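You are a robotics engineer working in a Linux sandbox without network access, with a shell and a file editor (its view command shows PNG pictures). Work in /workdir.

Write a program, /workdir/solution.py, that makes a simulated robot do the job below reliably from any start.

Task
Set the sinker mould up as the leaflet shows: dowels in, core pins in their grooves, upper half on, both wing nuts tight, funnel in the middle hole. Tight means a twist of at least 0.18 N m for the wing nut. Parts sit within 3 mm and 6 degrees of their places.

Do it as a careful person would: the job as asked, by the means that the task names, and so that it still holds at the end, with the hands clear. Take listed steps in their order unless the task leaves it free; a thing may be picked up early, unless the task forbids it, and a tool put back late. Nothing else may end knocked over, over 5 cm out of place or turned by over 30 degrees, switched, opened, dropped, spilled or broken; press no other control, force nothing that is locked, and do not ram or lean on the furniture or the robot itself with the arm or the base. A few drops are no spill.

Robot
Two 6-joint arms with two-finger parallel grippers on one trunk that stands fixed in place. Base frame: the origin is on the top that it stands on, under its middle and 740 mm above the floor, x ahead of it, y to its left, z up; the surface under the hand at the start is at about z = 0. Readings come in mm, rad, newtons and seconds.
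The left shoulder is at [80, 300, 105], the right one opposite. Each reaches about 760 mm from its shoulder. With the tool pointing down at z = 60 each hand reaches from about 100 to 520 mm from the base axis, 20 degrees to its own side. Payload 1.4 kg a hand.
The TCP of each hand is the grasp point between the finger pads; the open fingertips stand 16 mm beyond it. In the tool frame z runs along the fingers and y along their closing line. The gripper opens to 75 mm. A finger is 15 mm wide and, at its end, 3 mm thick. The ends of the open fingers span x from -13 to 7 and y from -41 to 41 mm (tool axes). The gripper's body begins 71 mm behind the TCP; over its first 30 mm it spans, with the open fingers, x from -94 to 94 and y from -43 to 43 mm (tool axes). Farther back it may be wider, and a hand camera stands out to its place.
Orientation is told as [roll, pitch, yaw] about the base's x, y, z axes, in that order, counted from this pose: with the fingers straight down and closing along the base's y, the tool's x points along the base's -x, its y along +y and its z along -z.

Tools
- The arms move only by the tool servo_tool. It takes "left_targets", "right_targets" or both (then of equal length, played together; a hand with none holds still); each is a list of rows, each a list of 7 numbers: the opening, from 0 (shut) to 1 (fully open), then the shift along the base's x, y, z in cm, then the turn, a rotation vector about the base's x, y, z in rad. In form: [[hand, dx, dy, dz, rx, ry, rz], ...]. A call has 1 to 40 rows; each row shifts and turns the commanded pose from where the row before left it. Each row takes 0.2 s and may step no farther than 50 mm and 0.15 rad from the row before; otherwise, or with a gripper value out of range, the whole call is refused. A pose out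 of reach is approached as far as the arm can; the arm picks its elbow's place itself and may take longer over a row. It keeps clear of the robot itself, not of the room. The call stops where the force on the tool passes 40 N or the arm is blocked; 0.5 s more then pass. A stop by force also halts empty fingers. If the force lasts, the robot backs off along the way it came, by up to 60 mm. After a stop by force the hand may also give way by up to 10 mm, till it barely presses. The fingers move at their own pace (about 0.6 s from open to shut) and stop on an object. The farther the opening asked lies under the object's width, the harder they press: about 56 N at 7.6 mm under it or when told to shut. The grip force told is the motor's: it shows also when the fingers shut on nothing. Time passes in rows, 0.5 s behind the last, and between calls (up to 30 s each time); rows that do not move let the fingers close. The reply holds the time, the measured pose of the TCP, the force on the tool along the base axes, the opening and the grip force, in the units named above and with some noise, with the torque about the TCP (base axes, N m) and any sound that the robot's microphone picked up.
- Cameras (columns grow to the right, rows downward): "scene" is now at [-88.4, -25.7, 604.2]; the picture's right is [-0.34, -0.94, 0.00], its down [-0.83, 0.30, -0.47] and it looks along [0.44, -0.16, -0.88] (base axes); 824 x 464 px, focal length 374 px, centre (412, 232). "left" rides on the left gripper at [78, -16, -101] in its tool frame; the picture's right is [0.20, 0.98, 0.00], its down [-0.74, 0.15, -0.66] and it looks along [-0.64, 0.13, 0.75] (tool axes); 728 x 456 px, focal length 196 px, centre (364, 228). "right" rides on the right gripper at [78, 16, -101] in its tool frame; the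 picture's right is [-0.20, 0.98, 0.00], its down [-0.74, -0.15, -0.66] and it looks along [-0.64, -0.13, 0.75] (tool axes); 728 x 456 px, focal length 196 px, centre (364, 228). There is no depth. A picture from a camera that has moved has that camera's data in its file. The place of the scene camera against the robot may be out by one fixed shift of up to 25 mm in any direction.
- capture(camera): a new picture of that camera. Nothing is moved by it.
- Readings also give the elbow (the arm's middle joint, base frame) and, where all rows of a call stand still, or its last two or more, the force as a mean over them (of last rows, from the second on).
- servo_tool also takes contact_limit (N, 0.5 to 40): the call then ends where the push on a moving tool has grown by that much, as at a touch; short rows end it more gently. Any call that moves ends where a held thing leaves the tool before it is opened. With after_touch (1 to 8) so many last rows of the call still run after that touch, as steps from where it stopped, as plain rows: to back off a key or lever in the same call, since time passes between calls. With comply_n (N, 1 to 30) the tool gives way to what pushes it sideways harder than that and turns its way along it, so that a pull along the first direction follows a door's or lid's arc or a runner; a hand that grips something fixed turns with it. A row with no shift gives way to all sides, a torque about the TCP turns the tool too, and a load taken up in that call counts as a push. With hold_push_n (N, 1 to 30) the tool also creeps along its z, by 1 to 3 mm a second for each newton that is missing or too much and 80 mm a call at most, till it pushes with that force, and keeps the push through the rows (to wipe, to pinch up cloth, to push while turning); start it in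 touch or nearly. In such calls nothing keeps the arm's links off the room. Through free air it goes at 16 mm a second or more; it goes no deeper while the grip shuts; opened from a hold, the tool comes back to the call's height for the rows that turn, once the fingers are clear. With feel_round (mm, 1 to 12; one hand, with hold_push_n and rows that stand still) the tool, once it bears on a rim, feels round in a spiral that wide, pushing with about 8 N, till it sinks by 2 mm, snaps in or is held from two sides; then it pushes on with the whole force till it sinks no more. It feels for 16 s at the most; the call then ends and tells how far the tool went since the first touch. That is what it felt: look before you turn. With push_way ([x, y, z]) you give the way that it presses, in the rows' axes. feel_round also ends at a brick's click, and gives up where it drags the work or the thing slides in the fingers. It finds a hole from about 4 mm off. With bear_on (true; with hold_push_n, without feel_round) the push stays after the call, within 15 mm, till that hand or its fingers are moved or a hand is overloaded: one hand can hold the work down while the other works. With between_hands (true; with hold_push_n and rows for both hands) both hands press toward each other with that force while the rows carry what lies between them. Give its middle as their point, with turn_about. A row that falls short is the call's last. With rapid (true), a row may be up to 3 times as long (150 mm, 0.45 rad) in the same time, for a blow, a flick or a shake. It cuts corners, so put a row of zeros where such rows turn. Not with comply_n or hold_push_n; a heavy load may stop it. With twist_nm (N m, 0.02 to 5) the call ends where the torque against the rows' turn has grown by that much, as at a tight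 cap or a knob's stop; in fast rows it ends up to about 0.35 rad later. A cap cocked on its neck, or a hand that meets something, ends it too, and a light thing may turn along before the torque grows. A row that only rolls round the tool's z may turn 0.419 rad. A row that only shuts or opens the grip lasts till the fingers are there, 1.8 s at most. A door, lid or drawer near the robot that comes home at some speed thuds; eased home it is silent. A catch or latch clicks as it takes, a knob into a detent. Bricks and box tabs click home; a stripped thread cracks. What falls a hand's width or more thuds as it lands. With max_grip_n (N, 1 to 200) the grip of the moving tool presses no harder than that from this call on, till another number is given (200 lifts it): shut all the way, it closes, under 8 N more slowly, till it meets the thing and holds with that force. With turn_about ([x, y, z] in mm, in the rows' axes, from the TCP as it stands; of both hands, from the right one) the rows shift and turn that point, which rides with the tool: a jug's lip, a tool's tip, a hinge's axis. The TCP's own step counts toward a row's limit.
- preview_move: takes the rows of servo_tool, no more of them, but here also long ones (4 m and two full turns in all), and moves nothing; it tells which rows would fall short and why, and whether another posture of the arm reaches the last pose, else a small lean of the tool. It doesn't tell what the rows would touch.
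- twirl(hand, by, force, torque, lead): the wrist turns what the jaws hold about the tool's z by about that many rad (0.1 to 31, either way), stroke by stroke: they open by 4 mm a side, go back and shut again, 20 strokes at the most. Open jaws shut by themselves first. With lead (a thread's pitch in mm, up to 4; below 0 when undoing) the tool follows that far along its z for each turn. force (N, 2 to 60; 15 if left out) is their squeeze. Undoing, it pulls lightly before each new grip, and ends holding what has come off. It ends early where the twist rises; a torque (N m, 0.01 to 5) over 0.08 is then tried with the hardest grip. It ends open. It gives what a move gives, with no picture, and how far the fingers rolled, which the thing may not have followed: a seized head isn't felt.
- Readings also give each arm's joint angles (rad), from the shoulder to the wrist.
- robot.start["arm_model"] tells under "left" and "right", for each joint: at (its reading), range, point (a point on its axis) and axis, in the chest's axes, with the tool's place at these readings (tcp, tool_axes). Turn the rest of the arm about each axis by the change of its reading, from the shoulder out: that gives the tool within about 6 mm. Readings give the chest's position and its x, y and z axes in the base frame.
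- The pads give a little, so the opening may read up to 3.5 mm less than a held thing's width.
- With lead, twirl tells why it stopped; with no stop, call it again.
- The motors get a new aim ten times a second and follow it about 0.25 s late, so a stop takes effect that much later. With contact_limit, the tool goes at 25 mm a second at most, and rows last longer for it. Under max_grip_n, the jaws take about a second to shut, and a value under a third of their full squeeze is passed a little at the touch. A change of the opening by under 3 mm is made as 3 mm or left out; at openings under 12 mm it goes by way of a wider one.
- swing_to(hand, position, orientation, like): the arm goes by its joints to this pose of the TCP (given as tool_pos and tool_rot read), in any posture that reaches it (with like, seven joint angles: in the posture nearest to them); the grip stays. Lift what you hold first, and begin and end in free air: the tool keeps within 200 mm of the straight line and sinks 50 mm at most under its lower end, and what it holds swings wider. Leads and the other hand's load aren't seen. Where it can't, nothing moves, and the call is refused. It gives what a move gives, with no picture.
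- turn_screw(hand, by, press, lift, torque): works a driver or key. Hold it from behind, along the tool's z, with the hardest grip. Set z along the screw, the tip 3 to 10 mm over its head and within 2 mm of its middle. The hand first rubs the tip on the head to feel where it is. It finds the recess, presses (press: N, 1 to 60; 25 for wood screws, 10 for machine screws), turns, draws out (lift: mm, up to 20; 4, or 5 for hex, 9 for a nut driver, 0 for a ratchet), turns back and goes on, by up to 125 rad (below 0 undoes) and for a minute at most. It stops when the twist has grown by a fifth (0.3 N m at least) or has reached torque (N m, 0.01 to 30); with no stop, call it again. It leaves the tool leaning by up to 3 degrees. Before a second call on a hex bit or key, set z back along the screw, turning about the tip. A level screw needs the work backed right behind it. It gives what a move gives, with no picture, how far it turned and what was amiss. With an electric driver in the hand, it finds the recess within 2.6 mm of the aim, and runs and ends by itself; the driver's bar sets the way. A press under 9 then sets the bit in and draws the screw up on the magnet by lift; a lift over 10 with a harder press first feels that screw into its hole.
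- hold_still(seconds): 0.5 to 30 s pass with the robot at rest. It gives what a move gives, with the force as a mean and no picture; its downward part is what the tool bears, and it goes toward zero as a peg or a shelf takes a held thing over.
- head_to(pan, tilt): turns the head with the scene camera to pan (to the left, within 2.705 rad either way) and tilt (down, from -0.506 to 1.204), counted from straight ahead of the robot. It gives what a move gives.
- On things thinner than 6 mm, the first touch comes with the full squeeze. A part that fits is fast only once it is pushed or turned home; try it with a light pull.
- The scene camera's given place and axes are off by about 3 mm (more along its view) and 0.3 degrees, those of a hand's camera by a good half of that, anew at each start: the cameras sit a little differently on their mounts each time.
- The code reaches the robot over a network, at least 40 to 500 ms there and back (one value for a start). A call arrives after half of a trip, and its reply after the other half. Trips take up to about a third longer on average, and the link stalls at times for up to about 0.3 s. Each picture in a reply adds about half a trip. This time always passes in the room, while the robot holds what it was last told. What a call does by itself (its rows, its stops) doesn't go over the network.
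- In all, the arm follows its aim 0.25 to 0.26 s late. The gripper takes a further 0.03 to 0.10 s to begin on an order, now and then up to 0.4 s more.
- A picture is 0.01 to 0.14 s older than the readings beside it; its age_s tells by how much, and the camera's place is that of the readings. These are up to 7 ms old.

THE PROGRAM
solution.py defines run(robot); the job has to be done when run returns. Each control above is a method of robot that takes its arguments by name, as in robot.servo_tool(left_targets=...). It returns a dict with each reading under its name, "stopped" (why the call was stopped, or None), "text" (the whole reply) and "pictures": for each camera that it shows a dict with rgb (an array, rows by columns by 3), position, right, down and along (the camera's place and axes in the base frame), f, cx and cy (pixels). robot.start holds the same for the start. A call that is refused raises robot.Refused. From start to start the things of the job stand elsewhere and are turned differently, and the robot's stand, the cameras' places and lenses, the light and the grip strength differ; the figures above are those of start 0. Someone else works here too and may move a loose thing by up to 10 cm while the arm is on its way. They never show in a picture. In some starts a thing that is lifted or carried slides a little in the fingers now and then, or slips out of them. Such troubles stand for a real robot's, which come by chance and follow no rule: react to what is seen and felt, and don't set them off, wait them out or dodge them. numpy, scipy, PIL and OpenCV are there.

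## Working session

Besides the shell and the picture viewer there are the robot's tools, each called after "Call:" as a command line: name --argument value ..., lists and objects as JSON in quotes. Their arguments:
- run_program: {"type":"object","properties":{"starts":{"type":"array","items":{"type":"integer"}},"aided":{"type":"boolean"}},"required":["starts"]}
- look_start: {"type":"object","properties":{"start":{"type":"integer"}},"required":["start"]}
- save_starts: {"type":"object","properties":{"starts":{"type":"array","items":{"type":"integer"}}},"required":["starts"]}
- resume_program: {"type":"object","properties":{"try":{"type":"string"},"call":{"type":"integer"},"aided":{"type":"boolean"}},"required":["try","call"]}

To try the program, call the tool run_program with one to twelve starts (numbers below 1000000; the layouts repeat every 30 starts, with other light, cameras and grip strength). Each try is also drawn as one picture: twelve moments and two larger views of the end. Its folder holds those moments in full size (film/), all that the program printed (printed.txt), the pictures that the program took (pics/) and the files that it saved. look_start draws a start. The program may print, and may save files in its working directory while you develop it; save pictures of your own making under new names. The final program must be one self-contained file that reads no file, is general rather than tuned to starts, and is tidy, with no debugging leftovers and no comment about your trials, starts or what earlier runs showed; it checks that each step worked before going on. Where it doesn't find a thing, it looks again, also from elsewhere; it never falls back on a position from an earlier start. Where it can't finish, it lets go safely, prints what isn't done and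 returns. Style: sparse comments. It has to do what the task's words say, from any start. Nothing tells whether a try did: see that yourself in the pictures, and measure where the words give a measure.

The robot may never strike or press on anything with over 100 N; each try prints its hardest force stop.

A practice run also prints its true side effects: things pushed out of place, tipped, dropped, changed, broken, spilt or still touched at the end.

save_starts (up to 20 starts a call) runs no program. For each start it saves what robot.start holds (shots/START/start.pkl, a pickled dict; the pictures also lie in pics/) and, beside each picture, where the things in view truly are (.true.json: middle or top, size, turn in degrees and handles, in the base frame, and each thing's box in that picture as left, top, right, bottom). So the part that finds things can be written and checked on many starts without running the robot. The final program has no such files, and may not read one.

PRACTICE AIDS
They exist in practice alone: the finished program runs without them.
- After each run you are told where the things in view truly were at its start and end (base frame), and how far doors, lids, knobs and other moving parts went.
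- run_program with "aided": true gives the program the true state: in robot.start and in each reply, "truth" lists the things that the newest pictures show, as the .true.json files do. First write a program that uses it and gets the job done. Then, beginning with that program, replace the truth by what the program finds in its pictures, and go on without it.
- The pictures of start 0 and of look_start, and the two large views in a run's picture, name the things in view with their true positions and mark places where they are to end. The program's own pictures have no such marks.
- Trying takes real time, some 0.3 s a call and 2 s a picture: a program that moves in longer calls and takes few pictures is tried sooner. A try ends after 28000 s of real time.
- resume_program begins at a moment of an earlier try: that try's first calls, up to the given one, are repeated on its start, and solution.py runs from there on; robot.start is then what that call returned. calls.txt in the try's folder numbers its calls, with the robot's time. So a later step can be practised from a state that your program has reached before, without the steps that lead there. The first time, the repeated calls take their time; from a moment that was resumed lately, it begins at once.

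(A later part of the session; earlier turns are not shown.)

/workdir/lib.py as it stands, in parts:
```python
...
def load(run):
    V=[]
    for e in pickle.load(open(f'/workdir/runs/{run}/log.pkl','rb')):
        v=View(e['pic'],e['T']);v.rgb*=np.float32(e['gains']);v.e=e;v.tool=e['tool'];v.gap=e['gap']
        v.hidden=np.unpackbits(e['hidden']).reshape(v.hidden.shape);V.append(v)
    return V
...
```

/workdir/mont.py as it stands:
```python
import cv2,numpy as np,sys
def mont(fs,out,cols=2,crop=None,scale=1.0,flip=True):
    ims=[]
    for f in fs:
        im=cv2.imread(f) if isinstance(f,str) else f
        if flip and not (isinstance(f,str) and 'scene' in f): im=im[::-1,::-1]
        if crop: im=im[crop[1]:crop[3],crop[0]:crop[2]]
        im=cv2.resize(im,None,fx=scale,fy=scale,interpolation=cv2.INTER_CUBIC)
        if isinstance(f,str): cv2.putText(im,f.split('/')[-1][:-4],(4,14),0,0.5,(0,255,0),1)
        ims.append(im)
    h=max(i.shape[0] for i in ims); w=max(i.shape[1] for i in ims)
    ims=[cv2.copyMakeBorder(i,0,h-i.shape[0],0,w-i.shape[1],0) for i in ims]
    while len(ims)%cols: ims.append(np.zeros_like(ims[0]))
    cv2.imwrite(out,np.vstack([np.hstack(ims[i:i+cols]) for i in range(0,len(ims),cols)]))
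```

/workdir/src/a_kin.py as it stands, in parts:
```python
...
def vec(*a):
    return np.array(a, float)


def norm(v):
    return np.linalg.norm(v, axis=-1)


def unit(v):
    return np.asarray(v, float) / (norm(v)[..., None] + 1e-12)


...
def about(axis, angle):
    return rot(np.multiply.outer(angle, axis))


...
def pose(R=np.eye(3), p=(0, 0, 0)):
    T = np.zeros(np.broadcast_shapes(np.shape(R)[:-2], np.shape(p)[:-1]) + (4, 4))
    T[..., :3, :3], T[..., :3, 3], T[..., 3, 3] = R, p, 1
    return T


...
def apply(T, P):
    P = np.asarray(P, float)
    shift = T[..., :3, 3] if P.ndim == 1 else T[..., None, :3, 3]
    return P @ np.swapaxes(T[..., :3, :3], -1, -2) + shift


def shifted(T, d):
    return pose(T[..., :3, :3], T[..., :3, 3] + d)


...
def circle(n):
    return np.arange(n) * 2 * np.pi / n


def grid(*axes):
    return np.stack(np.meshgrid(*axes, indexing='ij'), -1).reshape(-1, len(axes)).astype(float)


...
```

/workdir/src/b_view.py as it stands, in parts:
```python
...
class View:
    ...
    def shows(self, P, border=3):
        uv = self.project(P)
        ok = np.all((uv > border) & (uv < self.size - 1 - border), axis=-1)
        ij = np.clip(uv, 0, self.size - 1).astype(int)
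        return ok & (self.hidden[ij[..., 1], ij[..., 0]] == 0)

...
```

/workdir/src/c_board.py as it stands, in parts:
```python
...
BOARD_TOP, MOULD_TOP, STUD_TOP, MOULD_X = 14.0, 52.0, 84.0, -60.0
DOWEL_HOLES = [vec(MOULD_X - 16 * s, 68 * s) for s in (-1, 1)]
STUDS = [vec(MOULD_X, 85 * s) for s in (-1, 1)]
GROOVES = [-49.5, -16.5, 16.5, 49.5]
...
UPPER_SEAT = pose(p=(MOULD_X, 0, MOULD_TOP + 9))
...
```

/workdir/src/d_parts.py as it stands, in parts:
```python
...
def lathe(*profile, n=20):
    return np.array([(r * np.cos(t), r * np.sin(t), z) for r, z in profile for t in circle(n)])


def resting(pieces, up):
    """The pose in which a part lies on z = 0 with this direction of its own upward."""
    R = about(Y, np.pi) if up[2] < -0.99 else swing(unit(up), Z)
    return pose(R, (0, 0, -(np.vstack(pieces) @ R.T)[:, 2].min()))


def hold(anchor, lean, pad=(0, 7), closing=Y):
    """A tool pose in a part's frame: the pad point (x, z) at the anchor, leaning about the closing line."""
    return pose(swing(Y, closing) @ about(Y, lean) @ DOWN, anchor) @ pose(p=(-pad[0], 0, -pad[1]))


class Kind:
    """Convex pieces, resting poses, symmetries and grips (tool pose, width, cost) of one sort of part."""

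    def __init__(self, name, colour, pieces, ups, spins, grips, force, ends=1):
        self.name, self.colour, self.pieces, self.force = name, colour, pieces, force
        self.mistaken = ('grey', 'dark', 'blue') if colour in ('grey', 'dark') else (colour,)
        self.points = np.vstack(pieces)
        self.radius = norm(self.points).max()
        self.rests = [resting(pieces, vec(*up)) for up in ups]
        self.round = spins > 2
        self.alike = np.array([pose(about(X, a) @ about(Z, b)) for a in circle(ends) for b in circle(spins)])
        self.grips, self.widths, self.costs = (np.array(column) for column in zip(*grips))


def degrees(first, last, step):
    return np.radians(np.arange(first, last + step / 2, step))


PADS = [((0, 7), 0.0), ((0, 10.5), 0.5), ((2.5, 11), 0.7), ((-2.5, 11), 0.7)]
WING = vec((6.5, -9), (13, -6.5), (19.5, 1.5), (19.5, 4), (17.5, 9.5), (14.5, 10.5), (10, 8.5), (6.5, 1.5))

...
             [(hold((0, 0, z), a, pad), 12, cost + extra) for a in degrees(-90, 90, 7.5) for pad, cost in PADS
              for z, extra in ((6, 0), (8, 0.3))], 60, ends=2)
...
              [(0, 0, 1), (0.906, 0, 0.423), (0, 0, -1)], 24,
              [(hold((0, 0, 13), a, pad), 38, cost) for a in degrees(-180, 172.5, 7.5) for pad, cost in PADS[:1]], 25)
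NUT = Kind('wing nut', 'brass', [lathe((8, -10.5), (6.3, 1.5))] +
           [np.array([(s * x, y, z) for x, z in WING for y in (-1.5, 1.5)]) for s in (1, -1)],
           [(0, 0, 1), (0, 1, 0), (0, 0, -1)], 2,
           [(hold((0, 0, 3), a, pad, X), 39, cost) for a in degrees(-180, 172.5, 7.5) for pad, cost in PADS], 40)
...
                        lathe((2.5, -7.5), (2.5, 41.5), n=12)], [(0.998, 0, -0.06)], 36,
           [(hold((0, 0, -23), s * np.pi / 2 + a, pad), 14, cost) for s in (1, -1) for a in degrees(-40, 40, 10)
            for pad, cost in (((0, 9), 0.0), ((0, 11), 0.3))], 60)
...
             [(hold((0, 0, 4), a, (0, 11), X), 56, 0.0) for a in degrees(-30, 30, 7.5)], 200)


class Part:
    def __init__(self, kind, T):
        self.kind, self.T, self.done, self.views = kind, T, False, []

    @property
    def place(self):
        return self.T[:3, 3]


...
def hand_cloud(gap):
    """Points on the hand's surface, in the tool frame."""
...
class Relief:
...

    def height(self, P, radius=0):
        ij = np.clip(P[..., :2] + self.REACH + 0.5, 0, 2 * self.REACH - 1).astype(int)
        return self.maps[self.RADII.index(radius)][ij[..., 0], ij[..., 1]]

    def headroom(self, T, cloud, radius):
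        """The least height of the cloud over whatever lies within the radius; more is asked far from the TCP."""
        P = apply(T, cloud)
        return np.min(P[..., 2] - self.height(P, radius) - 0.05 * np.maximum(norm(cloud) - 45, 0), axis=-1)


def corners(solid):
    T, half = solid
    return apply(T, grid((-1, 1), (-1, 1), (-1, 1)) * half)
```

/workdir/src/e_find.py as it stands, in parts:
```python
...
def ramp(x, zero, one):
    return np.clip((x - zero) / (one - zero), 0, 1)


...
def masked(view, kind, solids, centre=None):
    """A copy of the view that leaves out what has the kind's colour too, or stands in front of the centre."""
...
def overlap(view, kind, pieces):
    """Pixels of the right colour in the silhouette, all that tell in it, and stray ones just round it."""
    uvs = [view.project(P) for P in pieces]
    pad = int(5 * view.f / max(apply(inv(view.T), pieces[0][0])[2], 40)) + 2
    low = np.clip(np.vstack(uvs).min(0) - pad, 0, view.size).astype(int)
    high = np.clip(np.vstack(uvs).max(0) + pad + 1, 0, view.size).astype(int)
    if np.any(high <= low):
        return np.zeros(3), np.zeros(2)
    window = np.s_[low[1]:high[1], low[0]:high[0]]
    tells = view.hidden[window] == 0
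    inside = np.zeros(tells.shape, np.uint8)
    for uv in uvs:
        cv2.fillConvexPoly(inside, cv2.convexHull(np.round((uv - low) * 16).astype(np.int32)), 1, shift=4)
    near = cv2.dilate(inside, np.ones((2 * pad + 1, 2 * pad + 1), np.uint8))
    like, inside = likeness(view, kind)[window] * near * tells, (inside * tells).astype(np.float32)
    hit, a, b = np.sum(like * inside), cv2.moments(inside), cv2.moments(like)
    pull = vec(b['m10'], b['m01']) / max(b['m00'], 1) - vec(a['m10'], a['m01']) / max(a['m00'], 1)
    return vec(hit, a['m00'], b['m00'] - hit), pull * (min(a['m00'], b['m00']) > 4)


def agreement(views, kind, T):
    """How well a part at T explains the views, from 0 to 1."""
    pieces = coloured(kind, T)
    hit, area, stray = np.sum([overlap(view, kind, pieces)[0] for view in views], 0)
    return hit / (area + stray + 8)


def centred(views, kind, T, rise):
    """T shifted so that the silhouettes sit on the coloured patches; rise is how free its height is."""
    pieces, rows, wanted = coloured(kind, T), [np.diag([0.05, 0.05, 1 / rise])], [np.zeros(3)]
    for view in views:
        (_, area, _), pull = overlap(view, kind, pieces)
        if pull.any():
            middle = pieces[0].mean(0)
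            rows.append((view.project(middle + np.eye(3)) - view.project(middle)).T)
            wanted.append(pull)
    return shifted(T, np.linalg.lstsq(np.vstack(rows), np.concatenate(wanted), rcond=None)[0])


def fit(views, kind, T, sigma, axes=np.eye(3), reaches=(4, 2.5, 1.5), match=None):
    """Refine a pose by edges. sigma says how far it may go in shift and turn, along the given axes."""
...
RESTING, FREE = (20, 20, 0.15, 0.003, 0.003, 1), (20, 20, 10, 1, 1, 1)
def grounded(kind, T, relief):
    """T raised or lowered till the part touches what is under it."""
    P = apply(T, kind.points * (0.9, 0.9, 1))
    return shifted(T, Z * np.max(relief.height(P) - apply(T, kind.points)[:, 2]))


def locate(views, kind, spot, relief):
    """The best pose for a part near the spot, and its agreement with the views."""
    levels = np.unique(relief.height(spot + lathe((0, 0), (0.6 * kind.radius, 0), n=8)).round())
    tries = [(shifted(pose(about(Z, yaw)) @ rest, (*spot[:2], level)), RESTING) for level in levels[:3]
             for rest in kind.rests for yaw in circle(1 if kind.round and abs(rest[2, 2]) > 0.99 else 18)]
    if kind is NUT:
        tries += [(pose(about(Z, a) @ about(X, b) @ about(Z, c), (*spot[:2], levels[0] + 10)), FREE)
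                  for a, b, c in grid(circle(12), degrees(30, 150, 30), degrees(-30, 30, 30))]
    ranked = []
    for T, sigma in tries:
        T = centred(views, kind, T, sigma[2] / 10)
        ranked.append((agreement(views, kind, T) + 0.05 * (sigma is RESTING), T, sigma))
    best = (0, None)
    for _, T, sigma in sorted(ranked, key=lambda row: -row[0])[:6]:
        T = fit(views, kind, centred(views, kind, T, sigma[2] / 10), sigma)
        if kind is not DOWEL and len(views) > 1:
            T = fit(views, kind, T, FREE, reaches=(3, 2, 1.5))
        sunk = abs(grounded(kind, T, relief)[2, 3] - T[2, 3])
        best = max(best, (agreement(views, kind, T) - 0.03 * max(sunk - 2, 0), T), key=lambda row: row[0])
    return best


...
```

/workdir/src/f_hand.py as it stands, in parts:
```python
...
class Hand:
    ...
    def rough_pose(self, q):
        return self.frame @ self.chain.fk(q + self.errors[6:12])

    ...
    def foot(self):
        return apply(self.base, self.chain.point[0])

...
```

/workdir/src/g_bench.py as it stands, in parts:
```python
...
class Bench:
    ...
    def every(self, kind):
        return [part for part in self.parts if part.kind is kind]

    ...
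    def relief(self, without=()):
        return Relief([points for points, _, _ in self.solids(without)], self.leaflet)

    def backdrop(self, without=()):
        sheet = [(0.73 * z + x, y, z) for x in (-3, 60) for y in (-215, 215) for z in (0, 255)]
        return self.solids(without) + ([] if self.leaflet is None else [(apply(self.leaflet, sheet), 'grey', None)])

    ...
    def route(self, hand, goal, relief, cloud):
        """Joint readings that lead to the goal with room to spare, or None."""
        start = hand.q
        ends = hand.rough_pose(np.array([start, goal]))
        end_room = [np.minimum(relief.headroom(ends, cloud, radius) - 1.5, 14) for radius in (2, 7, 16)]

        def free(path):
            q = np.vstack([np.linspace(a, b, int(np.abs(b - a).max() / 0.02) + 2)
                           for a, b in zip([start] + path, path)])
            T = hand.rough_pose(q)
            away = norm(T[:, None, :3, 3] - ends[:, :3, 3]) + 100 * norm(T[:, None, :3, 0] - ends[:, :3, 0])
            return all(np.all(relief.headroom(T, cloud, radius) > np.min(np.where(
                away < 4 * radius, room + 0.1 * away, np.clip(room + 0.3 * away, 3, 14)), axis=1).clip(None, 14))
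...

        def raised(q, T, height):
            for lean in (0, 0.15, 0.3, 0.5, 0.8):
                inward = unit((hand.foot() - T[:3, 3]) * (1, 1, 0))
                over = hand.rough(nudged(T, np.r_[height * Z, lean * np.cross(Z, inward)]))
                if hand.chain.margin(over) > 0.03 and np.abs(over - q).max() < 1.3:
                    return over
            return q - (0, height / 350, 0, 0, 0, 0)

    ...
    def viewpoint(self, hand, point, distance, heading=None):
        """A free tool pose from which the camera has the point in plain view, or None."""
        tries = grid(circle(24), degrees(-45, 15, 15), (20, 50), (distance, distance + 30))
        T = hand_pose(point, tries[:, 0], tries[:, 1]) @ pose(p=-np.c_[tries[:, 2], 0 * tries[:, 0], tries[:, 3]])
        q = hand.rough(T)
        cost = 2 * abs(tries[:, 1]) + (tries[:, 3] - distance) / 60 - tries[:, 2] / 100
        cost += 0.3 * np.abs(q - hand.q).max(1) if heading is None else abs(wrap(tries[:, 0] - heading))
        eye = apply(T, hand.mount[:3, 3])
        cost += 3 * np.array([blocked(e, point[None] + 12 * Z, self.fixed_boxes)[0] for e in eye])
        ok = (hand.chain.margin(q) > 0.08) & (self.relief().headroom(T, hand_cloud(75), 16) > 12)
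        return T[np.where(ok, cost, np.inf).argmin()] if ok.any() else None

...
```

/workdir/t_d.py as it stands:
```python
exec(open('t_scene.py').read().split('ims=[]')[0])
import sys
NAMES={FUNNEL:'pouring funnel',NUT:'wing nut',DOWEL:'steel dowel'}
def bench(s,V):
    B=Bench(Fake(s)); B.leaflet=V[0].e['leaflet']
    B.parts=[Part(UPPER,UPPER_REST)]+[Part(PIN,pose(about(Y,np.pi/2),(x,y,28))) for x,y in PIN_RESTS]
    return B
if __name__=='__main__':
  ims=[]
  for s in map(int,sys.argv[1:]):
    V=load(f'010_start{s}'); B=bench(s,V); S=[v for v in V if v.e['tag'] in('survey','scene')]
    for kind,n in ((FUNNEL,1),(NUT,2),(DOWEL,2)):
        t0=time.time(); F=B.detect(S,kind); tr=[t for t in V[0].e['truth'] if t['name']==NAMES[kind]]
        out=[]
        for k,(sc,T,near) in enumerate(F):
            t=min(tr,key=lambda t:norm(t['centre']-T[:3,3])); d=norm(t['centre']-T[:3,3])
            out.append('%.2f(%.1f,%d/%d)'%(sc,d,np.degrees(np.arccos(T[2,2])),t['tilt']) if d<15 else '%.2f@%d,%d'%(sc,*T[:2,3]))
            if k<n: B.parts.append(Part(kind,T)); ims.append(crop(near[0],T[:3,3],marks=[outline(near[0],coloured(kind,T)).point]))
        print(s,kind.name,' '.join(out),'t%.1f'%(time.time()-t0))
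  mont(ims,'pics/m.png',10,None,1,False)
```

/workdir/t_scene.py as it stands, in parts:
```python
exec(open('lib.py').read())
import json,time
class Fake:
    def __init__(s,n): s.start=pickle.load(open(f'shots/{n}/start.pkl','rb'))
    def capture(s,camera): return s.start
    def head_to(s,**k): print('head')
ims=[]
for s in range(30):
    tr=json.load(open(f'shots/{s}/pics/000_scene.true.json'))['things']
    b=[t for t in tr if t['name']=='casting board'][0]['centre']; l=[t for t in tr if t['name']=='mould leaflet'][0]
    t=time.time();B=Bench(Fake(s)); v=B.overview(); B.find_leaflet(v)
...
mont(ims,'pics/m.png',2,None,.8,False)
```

Call:
run_program --starts '[0,31]' --aided true

```text
start 0: the program ran to its end; ended at 190 s after 207 calls; force stops 0; side effects: none; picture: runs/011_start0/film.png
truly, at the start (base frame, mm): core pin middle [267.0, 210.0, 28.0], turned -90.0 degrees; core pin middle [267.0, 160.0, 28.0], turned -90.0 degrees; core pin middle [382.0, 210.0, 28.0], turned -90.0 degrees; core pin middle [382.0, 160.0, 28.0], turned -90.0 degrees; steel dowel middle [355.0, -141.0, 28.0], turned 32.0 degrees; steel dowel middle [220.0, -281.0, 6.0], turned 180.0 degrees; upper mould half middle [405.0, 0.0, 30.0], turned -90.0 degrees; pouring funnel middle [306.0, -172.0, 33.0], turned 29.0 degrees; wing nut middle [357.0, -291.0, 8.0], turned -91.0 degrees; wing nut middle [299.0, -241.0, 22.0], turned -115.0 degrees; casting board middle [340.0, 0.0, 14.0], turned -90.0 degrees; sinker mould middle [266.0, 0.0, 49.0], turned -90.0 degrees; mould leaflet middle [622.0, -29.0, 133.0], turned -88.0 degrees
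truly, at the end (base frame, mm): core pin middle [267.0, 210.0, 28.0], turned -90.0 degrees; core pin middle [267.0, 160.0, 28.0], turned -90.0 degrees; core pin middle [382.0, 210.0, 28.0], turned -90.0 degrees; core pin middle [382.0, 160.0, 28.0], turned -90.0 degrees; steel dowel middle [355.0, -141.0, 28.0], turned 32.0 degrees; steel dowel middle [220.0, -281.0, 6.0], turned 180.0 degrees; upper mould half middle [405.0, 0.0, 30.0], turned -90.0 degrees; pouring funnel middle [306.0, -172.0, 33.0], turned 29.0 degrees; wing nut middle [357.0, -291.0, 8.0], turned -91.0 degrees; wing nut middle [299.0, -241.0, 22.0], turned -115.0 degrees; sinker mould middle [266.0, 0.0, 49.0], turned -90.0 degrees; casting board middle [340.0, 0.0, 14.0], turned -90.0 degrees; mould leaflet middle [622.0, -29.0, 133.0], turned -88.0 degrees

start 31: the program ran to its end; ended at 195 s after 207 calls; force stops 0; side effects: none; picture: runs/011_start31/film.png
truly, at the start (base frame, mm): core pin middle [217.0, 210.0, 28.0], turned -90.0 degrees; core pin middle [217.0, 160.0, 28.0], turned -90.0 degrees; core pin middle [332.0, 210.0, 28.0], turned -90.0 degrees; core pin middle [332.0, 160.0, 28.0], turned -90.0 degrees; steel dowel middle [398.0, -280.0, 14.0], turned -172.0 degrees; steel dowel middle [295.0, -134.0, 28.0], turned -177.0 degrees; upper mould half middle [355.0, 0.0, 30.0], turned -90.0 degrees; pouring funnel middle [271.0, -214.0, 33.0], turned -64.0 degrees; wing nut middle [419.0, -249.0, 22.0], turned 171.0 degrees; wing nut middle [126.0, -195.0, 8.0], turned -57.0 degrees; mould leaflet middle [565.0, 9.0, 133.0], turned -92.0 degrees; casting board middle [290.0, 0.0, 14.0], turned -90.0 degrees; sinker mould middle [216.0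, 0.0, 49.0], turned -90.0 degrees
truly, at the end (base frame, mm): core pin middle [217.0, 210.0, 28.0], turned -90.0 degrees; core pin middle [217.0, 160.0, 28.0], turned -90.0 degrees; core pin middle [332.0, 210.0, 28.0], turned -90.0 degrees; core pin middle [332.0, 160.0, 28.0], turned -90.0 degrees; steel dowel middle [398.0, -280.0, 14.0], turned -172.0 degrees; steel dowel middle [295.0, -134.0, 28.0], turned -177.0 degrees; upper mould half middle [355.0, 0.0, 30.0], turned -90.0 degrees; pouring funnel middle [271.0, -214.0, 33.0], turned -64.0 degrees; wing nut middle [419.0, -249.0, 22.0], turned 171.0 degrees; wing nut middle [126.0, -195.0, 8.0], turned -57.0 degrees; casting board middle [290.0, 0.0, 14.0], turned -90.0 degrees; sinker mould middle [216.0, 0.0, 49.0], turned -90.0 degrees; mould leaflet middle [565.0, 9.0, 133.0], turned -92.0 degrees
```

```bash
cd /workdir && cat > t_p.py <<'E'
exec(open('lib.py').read())
im=np.full((900,1500,3),255,'u1')
for n,run in enumerate(sorted(glob.glob('runs/011_*'))):
    o=pickle.load(open(run+'/log.pkl','rb'))
    C=np.array([e[1] for e in o]);Q=np.array([e[2] for e in o]);tag=np.array([e[0] for e in o]);print(np.diff([e[4] for e in o])[:5])
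    for j in range(6):
        k=(1500 if j>2 else 4000)*.45
        for A,col in ((C,(0,0,0)),(Q,((255,0,0),(0,0,255))[n])):
            P=np.c_[np.arange(len(A))*7+10,j*150+75-(A[:,j]-C[0,j])*k].astype(np.int32)
            cv2.polylines(im,[P],False,col,1,cv2.LINE_AA)
        d=(C-Q)[tag==j,j]*1000; print(j,d.round().astype(int).tolist())
    print((Q[-7:]-Q[-8])*1000)
cv2.imwrite('pics/m.png',im)
E
python3 t_p.py
```

```text
[0.8 0.9 0.9 0.9 0.9]
0 [0, 3, -2, -2, 0, 2, -4, -1, -3, -4, -5, -6, -4, -8, -5, -8, -5, -3, -4, -3, -3, -5, -6, -4, -2, 0, -2, 1, 1, 3, 3, 2]
1 [12, 9, 14, 15, 12, 11, 15, 18, 15, 11, 9, 5, 2, 7, 2, 1, 4, 1, 3, 6, 3, 7, 10, 14, 12, 13, 18, 15, 19, 14, 17, 15]
2 [-5, -4, -10, -8, -11, -10, -10, -13, -9, -8, -8, -10, -11, -14, -12, -15, -13, -7, -11, -10, -8, -12, -8, -7, -7, -11, -11, -12, -3, -6, -10, -10]
3 [14, 18, 11, 15, 15, 10, 17, 18, 5, 4, 3, -5, 7, 5, 3, 2, 2, 0, -1, 5, 0, -6, 8, 10, 6, 6, 11, 16, 11, 15, 16, 15]
4 [-2, 0, -6, 0, 2, -1, -4, -1, -9, -10, -13, -15, -15, -13, -15, -17, -10, -13, -15, -18, -14, -15, -9, -3, -3, -9, 0, 0, 1, 2, -2, 0]
5 [-5, -4, -2, 3, 1, 0, 2, -1, -9, -10, -5, -7, -4, -6, -7, -11, -5, -7, -6, -10, -4, -7, 0, 1, 4, 2, 0, 2, 4, 3, 4, 1]
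[[ 0.69  0.56 -0.26  0.37 -2.44 -1.25]
 [ 0.69  0.56 -0.26  0.37 -2.44 -1.25]
 [ 0.69  0.56 -0.26  0.37 -2.44 -1.25]
 [ 0.69  0.56 -0.26  0.37 -2.44 -1.25]
 [ 0.69  0.56 -0.26  0.37 -2.44 -1.25]
 [ 0.69  0.56 -0.26  0.37 -2.44 -1.25]
 [ 0.69  0.56 -0.26  0.37 -2.44 -1.25]]
[0.9 0.9 0.9 1.  0.8]
0 [3, -1, 0, 2, 2, 1, 2, 2, -1, -2, -4, -5, -7, -4, -5, -3, -2, -4, -3, -2, -6, -5, -3, 1, 3, 4, 6, 4, 5, 4, 4, 4]
1 [13, 16, 18, 14, 16, 20, 19, 13, 9, 6, 7, 4, 6, 3, 6, 2, 8, 3, 10, 7, 7, 5, 9, 13, 16, 19, 15, 16, 20, 13, 15, 18]
2 [-14, -12, -16, -12, -16, -15, -16, -15, -16, -13, -12, -12, -10, -9, -15, -17, -13, -10, -15, -18, -14, -11, -8, -11, -12, -17, -15, -15, -13, -18, -17, -18]
3 [11, 9, 3, 10, 9, 4, 12, 11, 7, 3, -2, 2, 1, -3, 0, 0, 3, 3, 3, 2, 4, 1, 6, 6, 8, 7, 13, 8, 1, 10, 8, 16]
4 [1, 2, 0, 1, -1, 7, 6, 7, -1, -4, -2, -2, -1, -2, -2, -11, -12, -9, -7, -6, -8, -6, 0, 4, 1, 1, 1, 0, -1, -3, -3, -2]
5 [3, 5, 7, 5, 7, 5, 6, 11, 3, -2, -7, -4, -5, -6, -3, -5, -6, -2, -4, -2, -5, -3, 5, 6, 6, 7, 3, 6, 3, 6, 7, 5]
[[-2.79  0.    0.4  -0.57 -1.19 -0.78]
 [-2.79  0.    0.4  -0.57 -1.19 -0.78]
 [-2.79  0.    0.4  -0.57 -1.19 -0.78]
 [-2.79  0.    0.4  -0.57 -1.19 -0.78]
 [-2.56  0.26  0.12 -0.54 -1.13 -0.55]
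 [-2.56  0.25 -0.26 -0.14 -1.13 -0.55]
 [-2.56  0.25 -0.26 -0.14 -1.13 -0.55]]
```

View /workdir/pics/m.png

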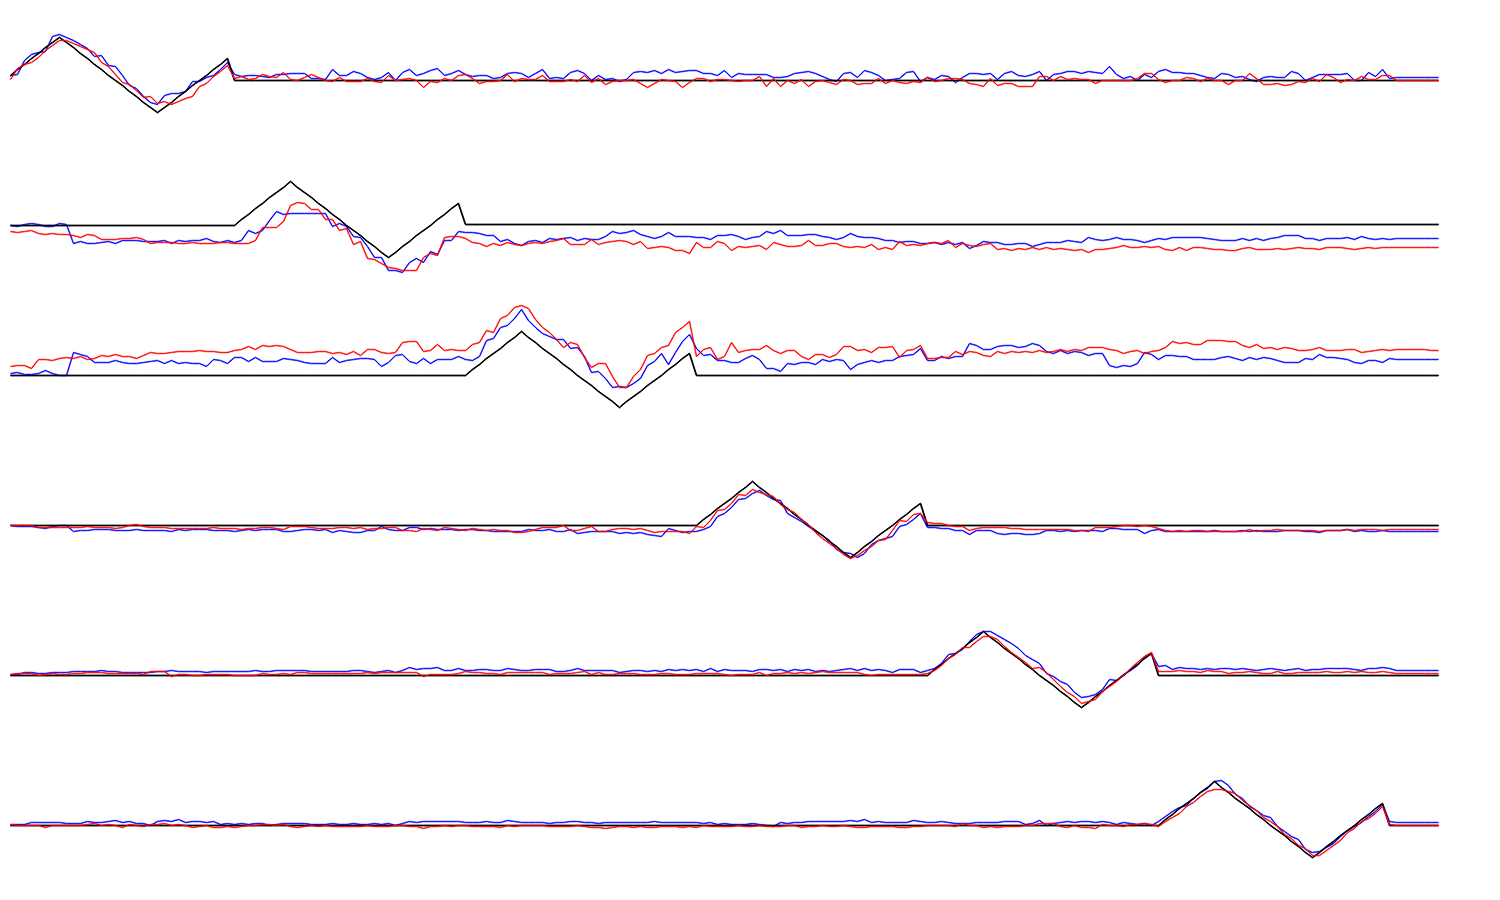

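```bash
cd /workdir
python3 - <<'E'
s=open('/workdir/src/d_parts.py').read()
a=s.index('class Kind:'); b=s.index('class Part:')
s=s[:a]+'''class Kind:
    """Convex pieces, resting poses, symmetries and grips (tool pose, cost) of one sort of part."""

    def __init__(self, name, colour, pieces, ups, spins, width, force, grips, ends=1):
        self.name, self.colour, self.pieces, self.width, self.force = name, colour, pieces, width, force
        self.mistaken = ('grey', 'dark', 'blue') if colour in ('grey', 'dark') else (colour,)
        self.points = np.vstack(pieces)
        self.radius = norm(self.points).max()
        self.rests = [resting(pieces, vec(*up)) for up in ups]
        self.round = spins > 2
        self.alike = np.array([pose(about(X, a) @ about(Z, b)) for a in circle(ends) for b in circle(spins)])
        self.grips, self.costs = (np.array(column) for column in zip(*grips))


def degrees(first, last, step):
    return np.radians(np.arange(first, last + step / 2, step))


PADS = [((0, 7), 0.0), ((0, 10.5), 0.4), ((2.5, 11), 0.7), ((-2.5, 11), 0.7), ((0, 13), 1.6)]
WING = vec((6.5, -9), (13, -6.5), (19.5, 1.5), (19.5, 4), (17.5, 9.5), (14.5, 10.5), (10, 8.5), (6.5, 1.5))

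DOWEL = Kind('dowel', 'grey', [lathe((5, -14), (6, -13), (6, 13), (5, 14))], [(0, 0, 1), (1, 0, 0)], 24, 12, 60,
             [(hold((0, 0, z), a, pad), cost + extra) for a in degrees(-90, 90, 7.5) for pad, cost in PADS[:4]
              for z, extra in ((6.5, 0), (9, 0.4))], ends=2)
FUNNEL = Kind('funnel', 'dark', [lathe((6.8, -19), (7.9, -11)), lathe((10.2, -11), (18.3, 7.5), (18.8, 19), n=32)],
              [(0, 0, 1), (0.906, 0, 0.423), (0, 0, -1)], 24, 37.5, 25,
              [(hold((0, 0, 13), a), 0.0) for a in degrees(-180, 172.5, 7.5)])
NUT = Kind('wing nut', 'brass', [lathe((7.8, -10.5), (6.3, 1.5))] +
           [np.array([(s * x, y, z) for x, z in WING for y in (-1.5, 1.5)]) for s in (1, -1)],
           [(0, 0, 1), (0, 1, 0), (0, 0, -1)], 2, 39, 40,
           [(hold((0, 0, 3), a, pad, X), cost) for a in degrees(-180, 172.5, 7.5) for pad, cost in PADS])
PIN = Kind('core pin', 'blue', [lathe((6, -41.5), (7, -40.5), (7, -13.5)), lathe((6, -13.5), (6, -7.5)),
                                lathe((2.5, -7.5), (2.5, 41.5), n=12)], [(0.998, 0, -0.06)], 36, 14, 60,
           [(hold((0, 0, -23), s * np.pi / 2 + a, pad), cost) for s in (1, -1) for a in degrees(-40, 40, 10)
            for pad, cost in (((0, 9), 0.0), ((0, 11), 0.3))])
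UPPER = Kind('upper half', 'grey', [grid((-28, 28), (-99, 99), (-9, 9))], [(0, 0, 1)], 2, 56, 200,
             [(hold((0, 0, 4), a, (0, 11), X), 0.0) for a in degrees(-30, 30, 7.5)])


'''+s[b:]
a=s.index('    def headroom(');b=s.index('def corners')
s=s[:a]+'''    def headroom(self, T, cloud, radii):
        """For each radius, the cloud's least height over what lies that near; more is asked far from the TCP."""
        out = np.zeros((len(radii), len(T)))
        for k in range(0, len(T), 500):
            P = apply(T[k:k + 500].astype(np.float32), cloud)
            cell, z = self.cell(P), P[..., 2] - 0.05 * np.maximum(norm(cloud) - 45, 0)
            out[:, k:k + 500] = [np.min(z - self.maps[self.RADII.index(r)].take(cell), -1) for r in radii]
        return out


'''+s[b:]
a=s.index('    def height(');b=s.index('    def headroom(')
s=s[:a]+'''    def cell(self, P):
        i, j = (np.clip(P[..., k] + self.REACH[k] + 0.5, 0, 2 * self.REACH[k] - 1).astype(np.int32) for k in (0, 1))
        return i * self.maps[0].shape[1] + j

    def height(self, P, radius=0):
        return self.maps[self.RADII.index(radius)].take(self.cell(P))

'''+s[b:]
open('/workdir/src/d_parts.py','w').write(s)

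s=open('/workdir/src/g_bench.py').read()
a=s.index('        end_room =');b=s.index('        def raised(')
s=s[:a]+'''        radii = (2, 7, 16)
        end_room = relief.headroom(ends, cloud, radii)[:, None] - 1.5

        def free(path):
            q = np.vstack([np.linspace(a, b, int(np.abs(b - a).max() / 0.02) + 2)
                           for a, b in zip([start] + path, path)])
            T = hand.rough_pose(q)
            away = norm(T[:, None, :3, 3] - ends[:, :3, 3]) + 100 * norm(T[:, None, :3, 0] - ends[:, :3, 0])
            need = np.where(away < 4 * vec(*radii)[:, None, None], end_room + 0.1 * away,
                            np.maximum(end_room + 0.3 * away, 3))
            return np.all(relief.headroom(T, cloud, radii) > np.minimum(need.min(-1), 14))

'''+s[b:]
s=s.replace("self.relief().headroom(T, hand_cloud(75), 16) > 12","self.relief().headroom(T, hand_cloud(75), [16])[0] > 12")
open('/workdir/src/g_bench.py','w').write(s)

s=open('/workdir/src/e_find.py').read()
s=s.replace("return np.zeros(3), np.zeros(2)","return np.zeros(4), np.zeros(2)")
s=s.replace("    like, inside = likeness","    whole = inside.sum()\n    like, inside = likeness")
s=s.replace("return vec(hit, a['m00'], b['m00'] - hit),","return vec(hit, a['m00'], b['m00'] - hit, whole - a['m00']),")
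s=s.replace('''"""Pixels of the right colour in the silhouette, all that tell in it, and stray ones just round it."""''','''"""Pixel counts (right colour in the silhouette, seen in it, stray round it, unseen) and where the colour pulls."""''')
s=s.replace("hit, area, stray = np.sum","hit, area, stray, unseen = np.sum").replace("return hit / (area + stray + 8)","return hit / (area + stray + 0.15 * unseen + 8)")
s=s.replace("(_, area, _), pull = overlap(view, kind, pieces)","pull = overlap(view, kind, pieces)[1]")
s=s.replace('''        if kind is not DOWEL and len(views) > 1:
            T = fit(views, kind, T, FREE, reaches=(3, 2, 1.5))
        sunk = abs(grounded(kind, T, relief)[2, 3] - T[2, 3])
        best = max(best, (agreement(views, kind, T) - 0.03 * max(sunk - 2, 0), T), key=lambda row: row[0])
''','''        loose = [(fit(views, kind, T, FREE, reaches=(3, 2, 1.5)), 0.02 if kind is NUT else 0.06)]
        for T, doubt in [(T, 0.02 * (sigma is FREE))] + loose * (kind is not DOWEL and len(views) > 1):
            doubt += 0.03 * max(abs(grounded(kind, T, relief)[2, 3] - T[2, 3]) - 2, 0)
            best = max(best, (agreement(views, kind, T) - doubt, T), key=lambda row: row[0])
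''')
open('/workdir/src/e_find.py','w').write(s)
E
cat > src/h_plan.py <<'E'


# ---------------------------------------------------------------- choosing hands, grips and places to regrip

BACK_OFF, PLAY = 34.0, 3.0


def backed(T, distance=BACK_OFF):
    return T @ pose(p=(0, 0, -distance))


class Station:
    """Where a part is taken or put: its possible poses there, a cost for each, and how far it rises clear."""

    def __init__(self, kind, poses, lift, costs=0.0, rest=None, grips=None):
        poses = np.reshape(poses, (-1, 4, 4))
        self.poses = (poses[:, None] @ kind.alike).reshape(-1, 4, 4)
        self.costs = np.repeat(np.broadcast_to(costs, len(poses)), len(kind.alike))
        self.kind, self.lift, self.rest = kind, lift, poses[0] if rest is None else rest
        self.grips = np.ones(len(kind.grips), bool) if grips is None else grips


def stance_costs(hand, kind, T, lift, relief):
    """How awkward it is for the hand to stand at each of these poses with the part; inf where it can't."""
    cost = np.full(len(T), np.inf)
    extremes = grid((7, -7), (-kind.width / 2, kind.width / 2), [16]), grid((-94, 97), (-29, 29), (-62, -97))[[0, 2, 5, 7]]
    k = np.flatnonzero(T[:, 2, 2] < -0.4)
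    k = k[relief.headroom(T[k], np.vstack(extremes), [0])[0] > 0.8]
    if not len(k):
        return cost
    margin = np.min([hand.margin(S) for S in (T[k], backed(T[k]), shifted(T[k], lift * Z))], 0)
    k, margin = k[margin > 0.04], margin[margin > 0.04]
    cloud = hand_cloud(kind.width + 2 * PLAY)
    room = relief.headroom(T[k], cloud, (2, 4, 7, 11))
    keep = room[0] > 0.8
    k, margin, room = k[keep], margin[keep], room[:, keep]
    on_way = np.minimum(*(relief.headroom(S, cloud[::2], [4])[0] for S in (backed(T[k]), backed(T[k], BACK_OFF / 2))))
    cost[k] = (3 * ramp(margin, 0.3, 0.04) ** 2 + 1.5 * np.arccos(np.minimum(-T[k, 2, 2], 1)) ** 2
               + 1.5 * ramp(room[0], 3.5, 0.8) + vec(1.5, 0.6, 0.3) @ (room[1:] < 0.8) + 3 * (on_way < 2)
               + 0.25 * ramp(np.sum(unit(T[k, :2, 3]) * -T[k, :2, 0], 1), -0.3, 1))
    return cost


def station_costs(hand, station, relief, wanted=True):
    """For each grip, its least cost at the station and the pose of the part that goes with it."""
    kind = station.kind
    g = np.flatnonzero(station.grips & wanted)
    T = station.poses[None] @ kind.grips[g, None]
    table = stance_costs(hand, kind, T.reshape(-1, 4, 4), station.lift, relief).reshape(len(g), len(station.poses))
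    table += station.costs
    costs, poses = np.full(len(kind.grips), np.inf), np.zeros((len(kind.grips), 4, 4))
    costs[g], poses[g] = table.min(1), station.poses[table.argmin(1)]
    return costs, poses


def free_spots(hands, relief, kind, count=7):
    """Level places with room round them, well within reach and spread out; those for both arms come first."""
    P = grid(np.arange(-210, 131, 10), np.arange(-340, 341, 10), [0])
    P[:, 2] = relief.height(P)
    ring = P[:, None] + lathe((kind.radius - 2, 0), (0, 0), n=10)
    level = np.all(abs(relief.height(ring, 11) - P[:, 2:]) < 0.5, 1) & np.all(abs(relief.height(ring) - P[:, 2:]) < 0.5, 1)
    P = P[level & (P[:, 2] < BOARD_TOP + 1)]
    reach = np.array([norm((P - hand.foot())[:, :2]) for hand in hands])
    around = P[:, None] + lathe((50, 0), (80, 0), (110, 0), n=12)
    merit = np.sum(ramp(reach, 450, 380) * ramp(reach, 190, 260), 0) + 0.3 * (P[:, 2] > 1)
    merit -= np.mean(np.minimum(relief.height(around, 16) - P[:, 2:], 70).clip(0), 1) / 25 + norm(P[:, :2]) / 1000
    spots = []
    while len(spots) < count and len(P):
        spots.append(P[merit.argmax()])
        merit = merit - 1.2 * ramp(norm(P - spots[-1]), 170, 30)
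    return spots


def stopovers(hands, relief, kind):
    """Stations where the part may be set down and taken anew. A wing nut rights itself if let go a little aslant."""
    out = []
    for spot in free_spots(hands, relief, kind, 7 if kind is NUT else 4):
        for rest in kind.rests[:2]:
            upright = abs(rest[2, 2]) > 0.99
            slants = degrees(-20, 20, 10) if kind is NUT and upright else [0]
            for yaw in circle(12)[:1 if kind.round and upright else 6 if upright else 12]:
                T = shifted(pose(about(Z, yaw)) @ rest, spot)
                poses = [grounded(kind, T @ pose(about(X, a)), relief) for a in slants]
                out.append((Station(kind, poses, 20, 4 * np.abs(slants) + (kind is FUNNEL) * upright, T),
                            Station(kind, T, 20)))
    return out


class Move:
    """One hand takes a part from one pose with one grip and puts it in another at a station."""

    def __init__(self, cost, hand, grip, start, end, station):
        self.cost, self.hand, self.grip, self.start, self.end, self.station = cost, hand, grip, start, end, station


def plan(hands, relief, start, goal, shunned=()):
    """The first move on the cheapest way to the goal station, or None. shunned lists tool poses that failed."""
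    kind, fare = start.kind, 4.0
    take = [station_costs(hand, start, relief) for hand in hands]
    for costs, poses in take:
        for T in shunned:
            costs += 2.0 * (norm((poses @ kind.grips - T)[:, :3, :3].reshape(-1, 9)) < 0.4)
    puts = [(goal, [station_costs(hand, goal, relief) for hand in hands], 0.0)]

    def best():
        options = [(costs + take[h][0] + kind.costs + fare + onward, h, poses, station)
                   for station, both, onward in puts for h, (costs, poses) in enumerate(both)]
        costs, h, poses, station = min(options, key=lambda option: option[0].min())
        g = costs.argmin()
        return Move(costs[g], hands[h], kind.grips[g], take[h][1][g], poses[g], station)

    if best().cost > 2 * fare + 0.5:
        nodes = stopovers(hands, relief, kind)
        wanted = [np.isfinite(costs) for costs, _ in take]
        setting = [[station_costs(hand, put, relief, w) for hand, w in zip(hands, wanted)] for put, _ in nodes]
        ahead = np.array([costs for costs, _ in puts[0][1]])
        for depth in range(3):
            onward = np.array([np.min([station_costs(hand, regrip, relief, np.isfinite(a))[0] + a + kind.costs + fare
                                       for hand, a in zip(hands, ahead)]) for _, regrip in nodes])
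            puts[1:] = zip([put for put, _ in nodes], setting, onward)
            if best().cost < (depth + 3) * fare + 3:
                break
            for k in np.argsort(onward)[:30]:
                ahead = np.minimum(ahead, [station_costs(hand, nodes[k][0], relief)[0] + onward[k] for hand in hands])
    return best() if np.isfinite(best().cost) else None


def goal_station(kind, T):
    """The station at which a part that belongs at T is let go."""
    if kind is DOWEL:
        return Station(kind, shifted(T, 6 * Z), 20, rest=T)
    if kind is NUT:
        square = (kind.grips[:, 2, 2] < -0.999) & (kind.costs == 0)
        return Station(kind, pose(about(Z, circle(24)[:12]), (*T[:2, 3], STUD_TOP + 10.5)), 12, rest=T, grips=square)
    return Station(kind, T, 40 if kind is UPPER else 20)


SEATS = {DOWEL: [pose(p=(x, y, MOULD_TOP)) for x, y in DOWEL_HOLES],
         PIN: [pose(about(Y, np.pi / 2), (-81.3, y, MOULD_TOP)) for y in GROOVES],
         UPPER: [UPPER_SEAT],
         NUT: [pose(p=(x, y, MOULD_TOP + 18 + 10.5)) for x, y in STUDS],
         FUNNEL: [pose(p=(MOULD_X, 0, MOULD_TOP + 18 + 11))]}
E
cat > t_pl.py <<'E'
exec(open('t_d.py').read().split("if __name__")[0])
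def show(T):
    yaw=np.degrees(np.arctan2(T[0,1]*-1,T[1,1])); 
    return '%d,%d,%d y%d p%d r%d'%(*T[:3,3],yaw,np.degrees(np.arcsin(-T[2,0])),np.degrees(np.arcsin(T[2,1])))
for s in map(int,sys.argv[1:]):
    V=load(f'010_start{s}'); B=bench(s,V); solids=B.backdrop(); rel=B.relief()
    for kind in NAMES:
      for t in [t for t in V[0].e['truth'] if t['name']==NAMES[kind]]:
        c=t['centre']; near=sorted([v for v in V[1:] if v.shows(c)],key=lambda v:norm(v.T[:3,3]-c))[:3]
        sc,T=locate([masked(v,kind,solids,c) for v in near],kind,c,rel)
        if sc>.6: B.parts.append(Part(kind,T))
    print('== start',s,-B.base[:2,3].round(-1))
    for kind in (DOWEL,PIN,UPPER,NUT,FUNNEL):
        for p,seat in zip(sorted(B.every(kind),key=lambda p:abs(p.T[2,2])),SEATS[kind]):
            goal=goal_station(kind,seat)
            for n in range(5):
                t0=time.time(); m=plan(B.hands,B.relief([p]),Station(kind,p.T,20),goal)
                if m is None: print(kind.name,'NO PLAN',p.place,p.T[2,:3]); break
                if kind is not PIN or m.cost>7.5: print(kind.name,'%.1f'%m.cost,m.hand.side[0],p.T[2,:3] if n==0 else '',show(m.start@m.grip),'->',show(m.end@m.grip),'GOAL' if m.station is goal else '','t%.0f'%(time.time()-t0))
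                p.T=m.station.rest
                if m.station is goal: break
            p.T=seat;p.done=True
E
python3 t_pl.py 0 3
```

```text
== start 0 [340. -10.]
dowel NO PLAN [-119.44 -281.06    6.04] [ 1. -0. -0.]
dowel 5.2 r [-0.  0.  1.] 11,-142,43 y28 p22 r0 -> -78,65,74 y45 p22 r0 GOAL t0
core pin 7.8 l [-1.  0.  0.] 17,210,38 y0 p10 r0 -> -106,49,62 y0 p10 r0 GOAL t0
upper half 5.5 l [0. 0. 1.] 64,4,44 y-89 p22 r0 -> -60,4,75 y-89 p22 r0 GOAL t0
wing nut NO PLAN [  17.23 -290.91    7.76] [0. 1. 0.]
wing nut 13.5 l [-0.  1.  0.] -50,-236,29 y-25 p52 r0 -> 49,248,34 y90 p-37 r0  t1
wing nut 5.0 l  50,240,33 y-89 p0 r0 -> -60,85,104 y-149 p0 r0 GOAL t0
funnel 4.2 r [0. 0. 1.] -33,-173,51 y111 p15 r0 -> -61,0,100 y14 p14 r0 GOAL t0
== start 3 [350.  50.]
dowel 4.7 r [0. 0. 1.] 120,-187,43 y45 p7 r0 -> -44,-68,74 y45 p7 r0 GOAL t0
dowel 5.2 r [ 0. -0.  1.] 33,-299,30 y95 p22 r0 -> -78,65,74 y45 p22 r0 GOAL t0
core pin 7.8 l [-1.  0.  0.] 17,210,38 y0 p10 r0 -> -106,49,62 y0 p10 r0 GOAL t0
upper half 5.5 l [0. 0. 1.] 64,4,44 y-89 p22 r0 -> -60,4,75 y-89 p22 r0 GOAL t0
wing nut NO PLAN [-167.5  -154.43    8.94] [0.36 0.93 0.11]
wing nut NO PLAN [-157.15 -268.04    9.87] [-0.51  0.8   0.31]
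funnel 4.7 l [-0.  0.  1.] 142,-34,51 y-32 p22 r0 -> -62,0,100 y0 p22 r0 GOAL t0
```

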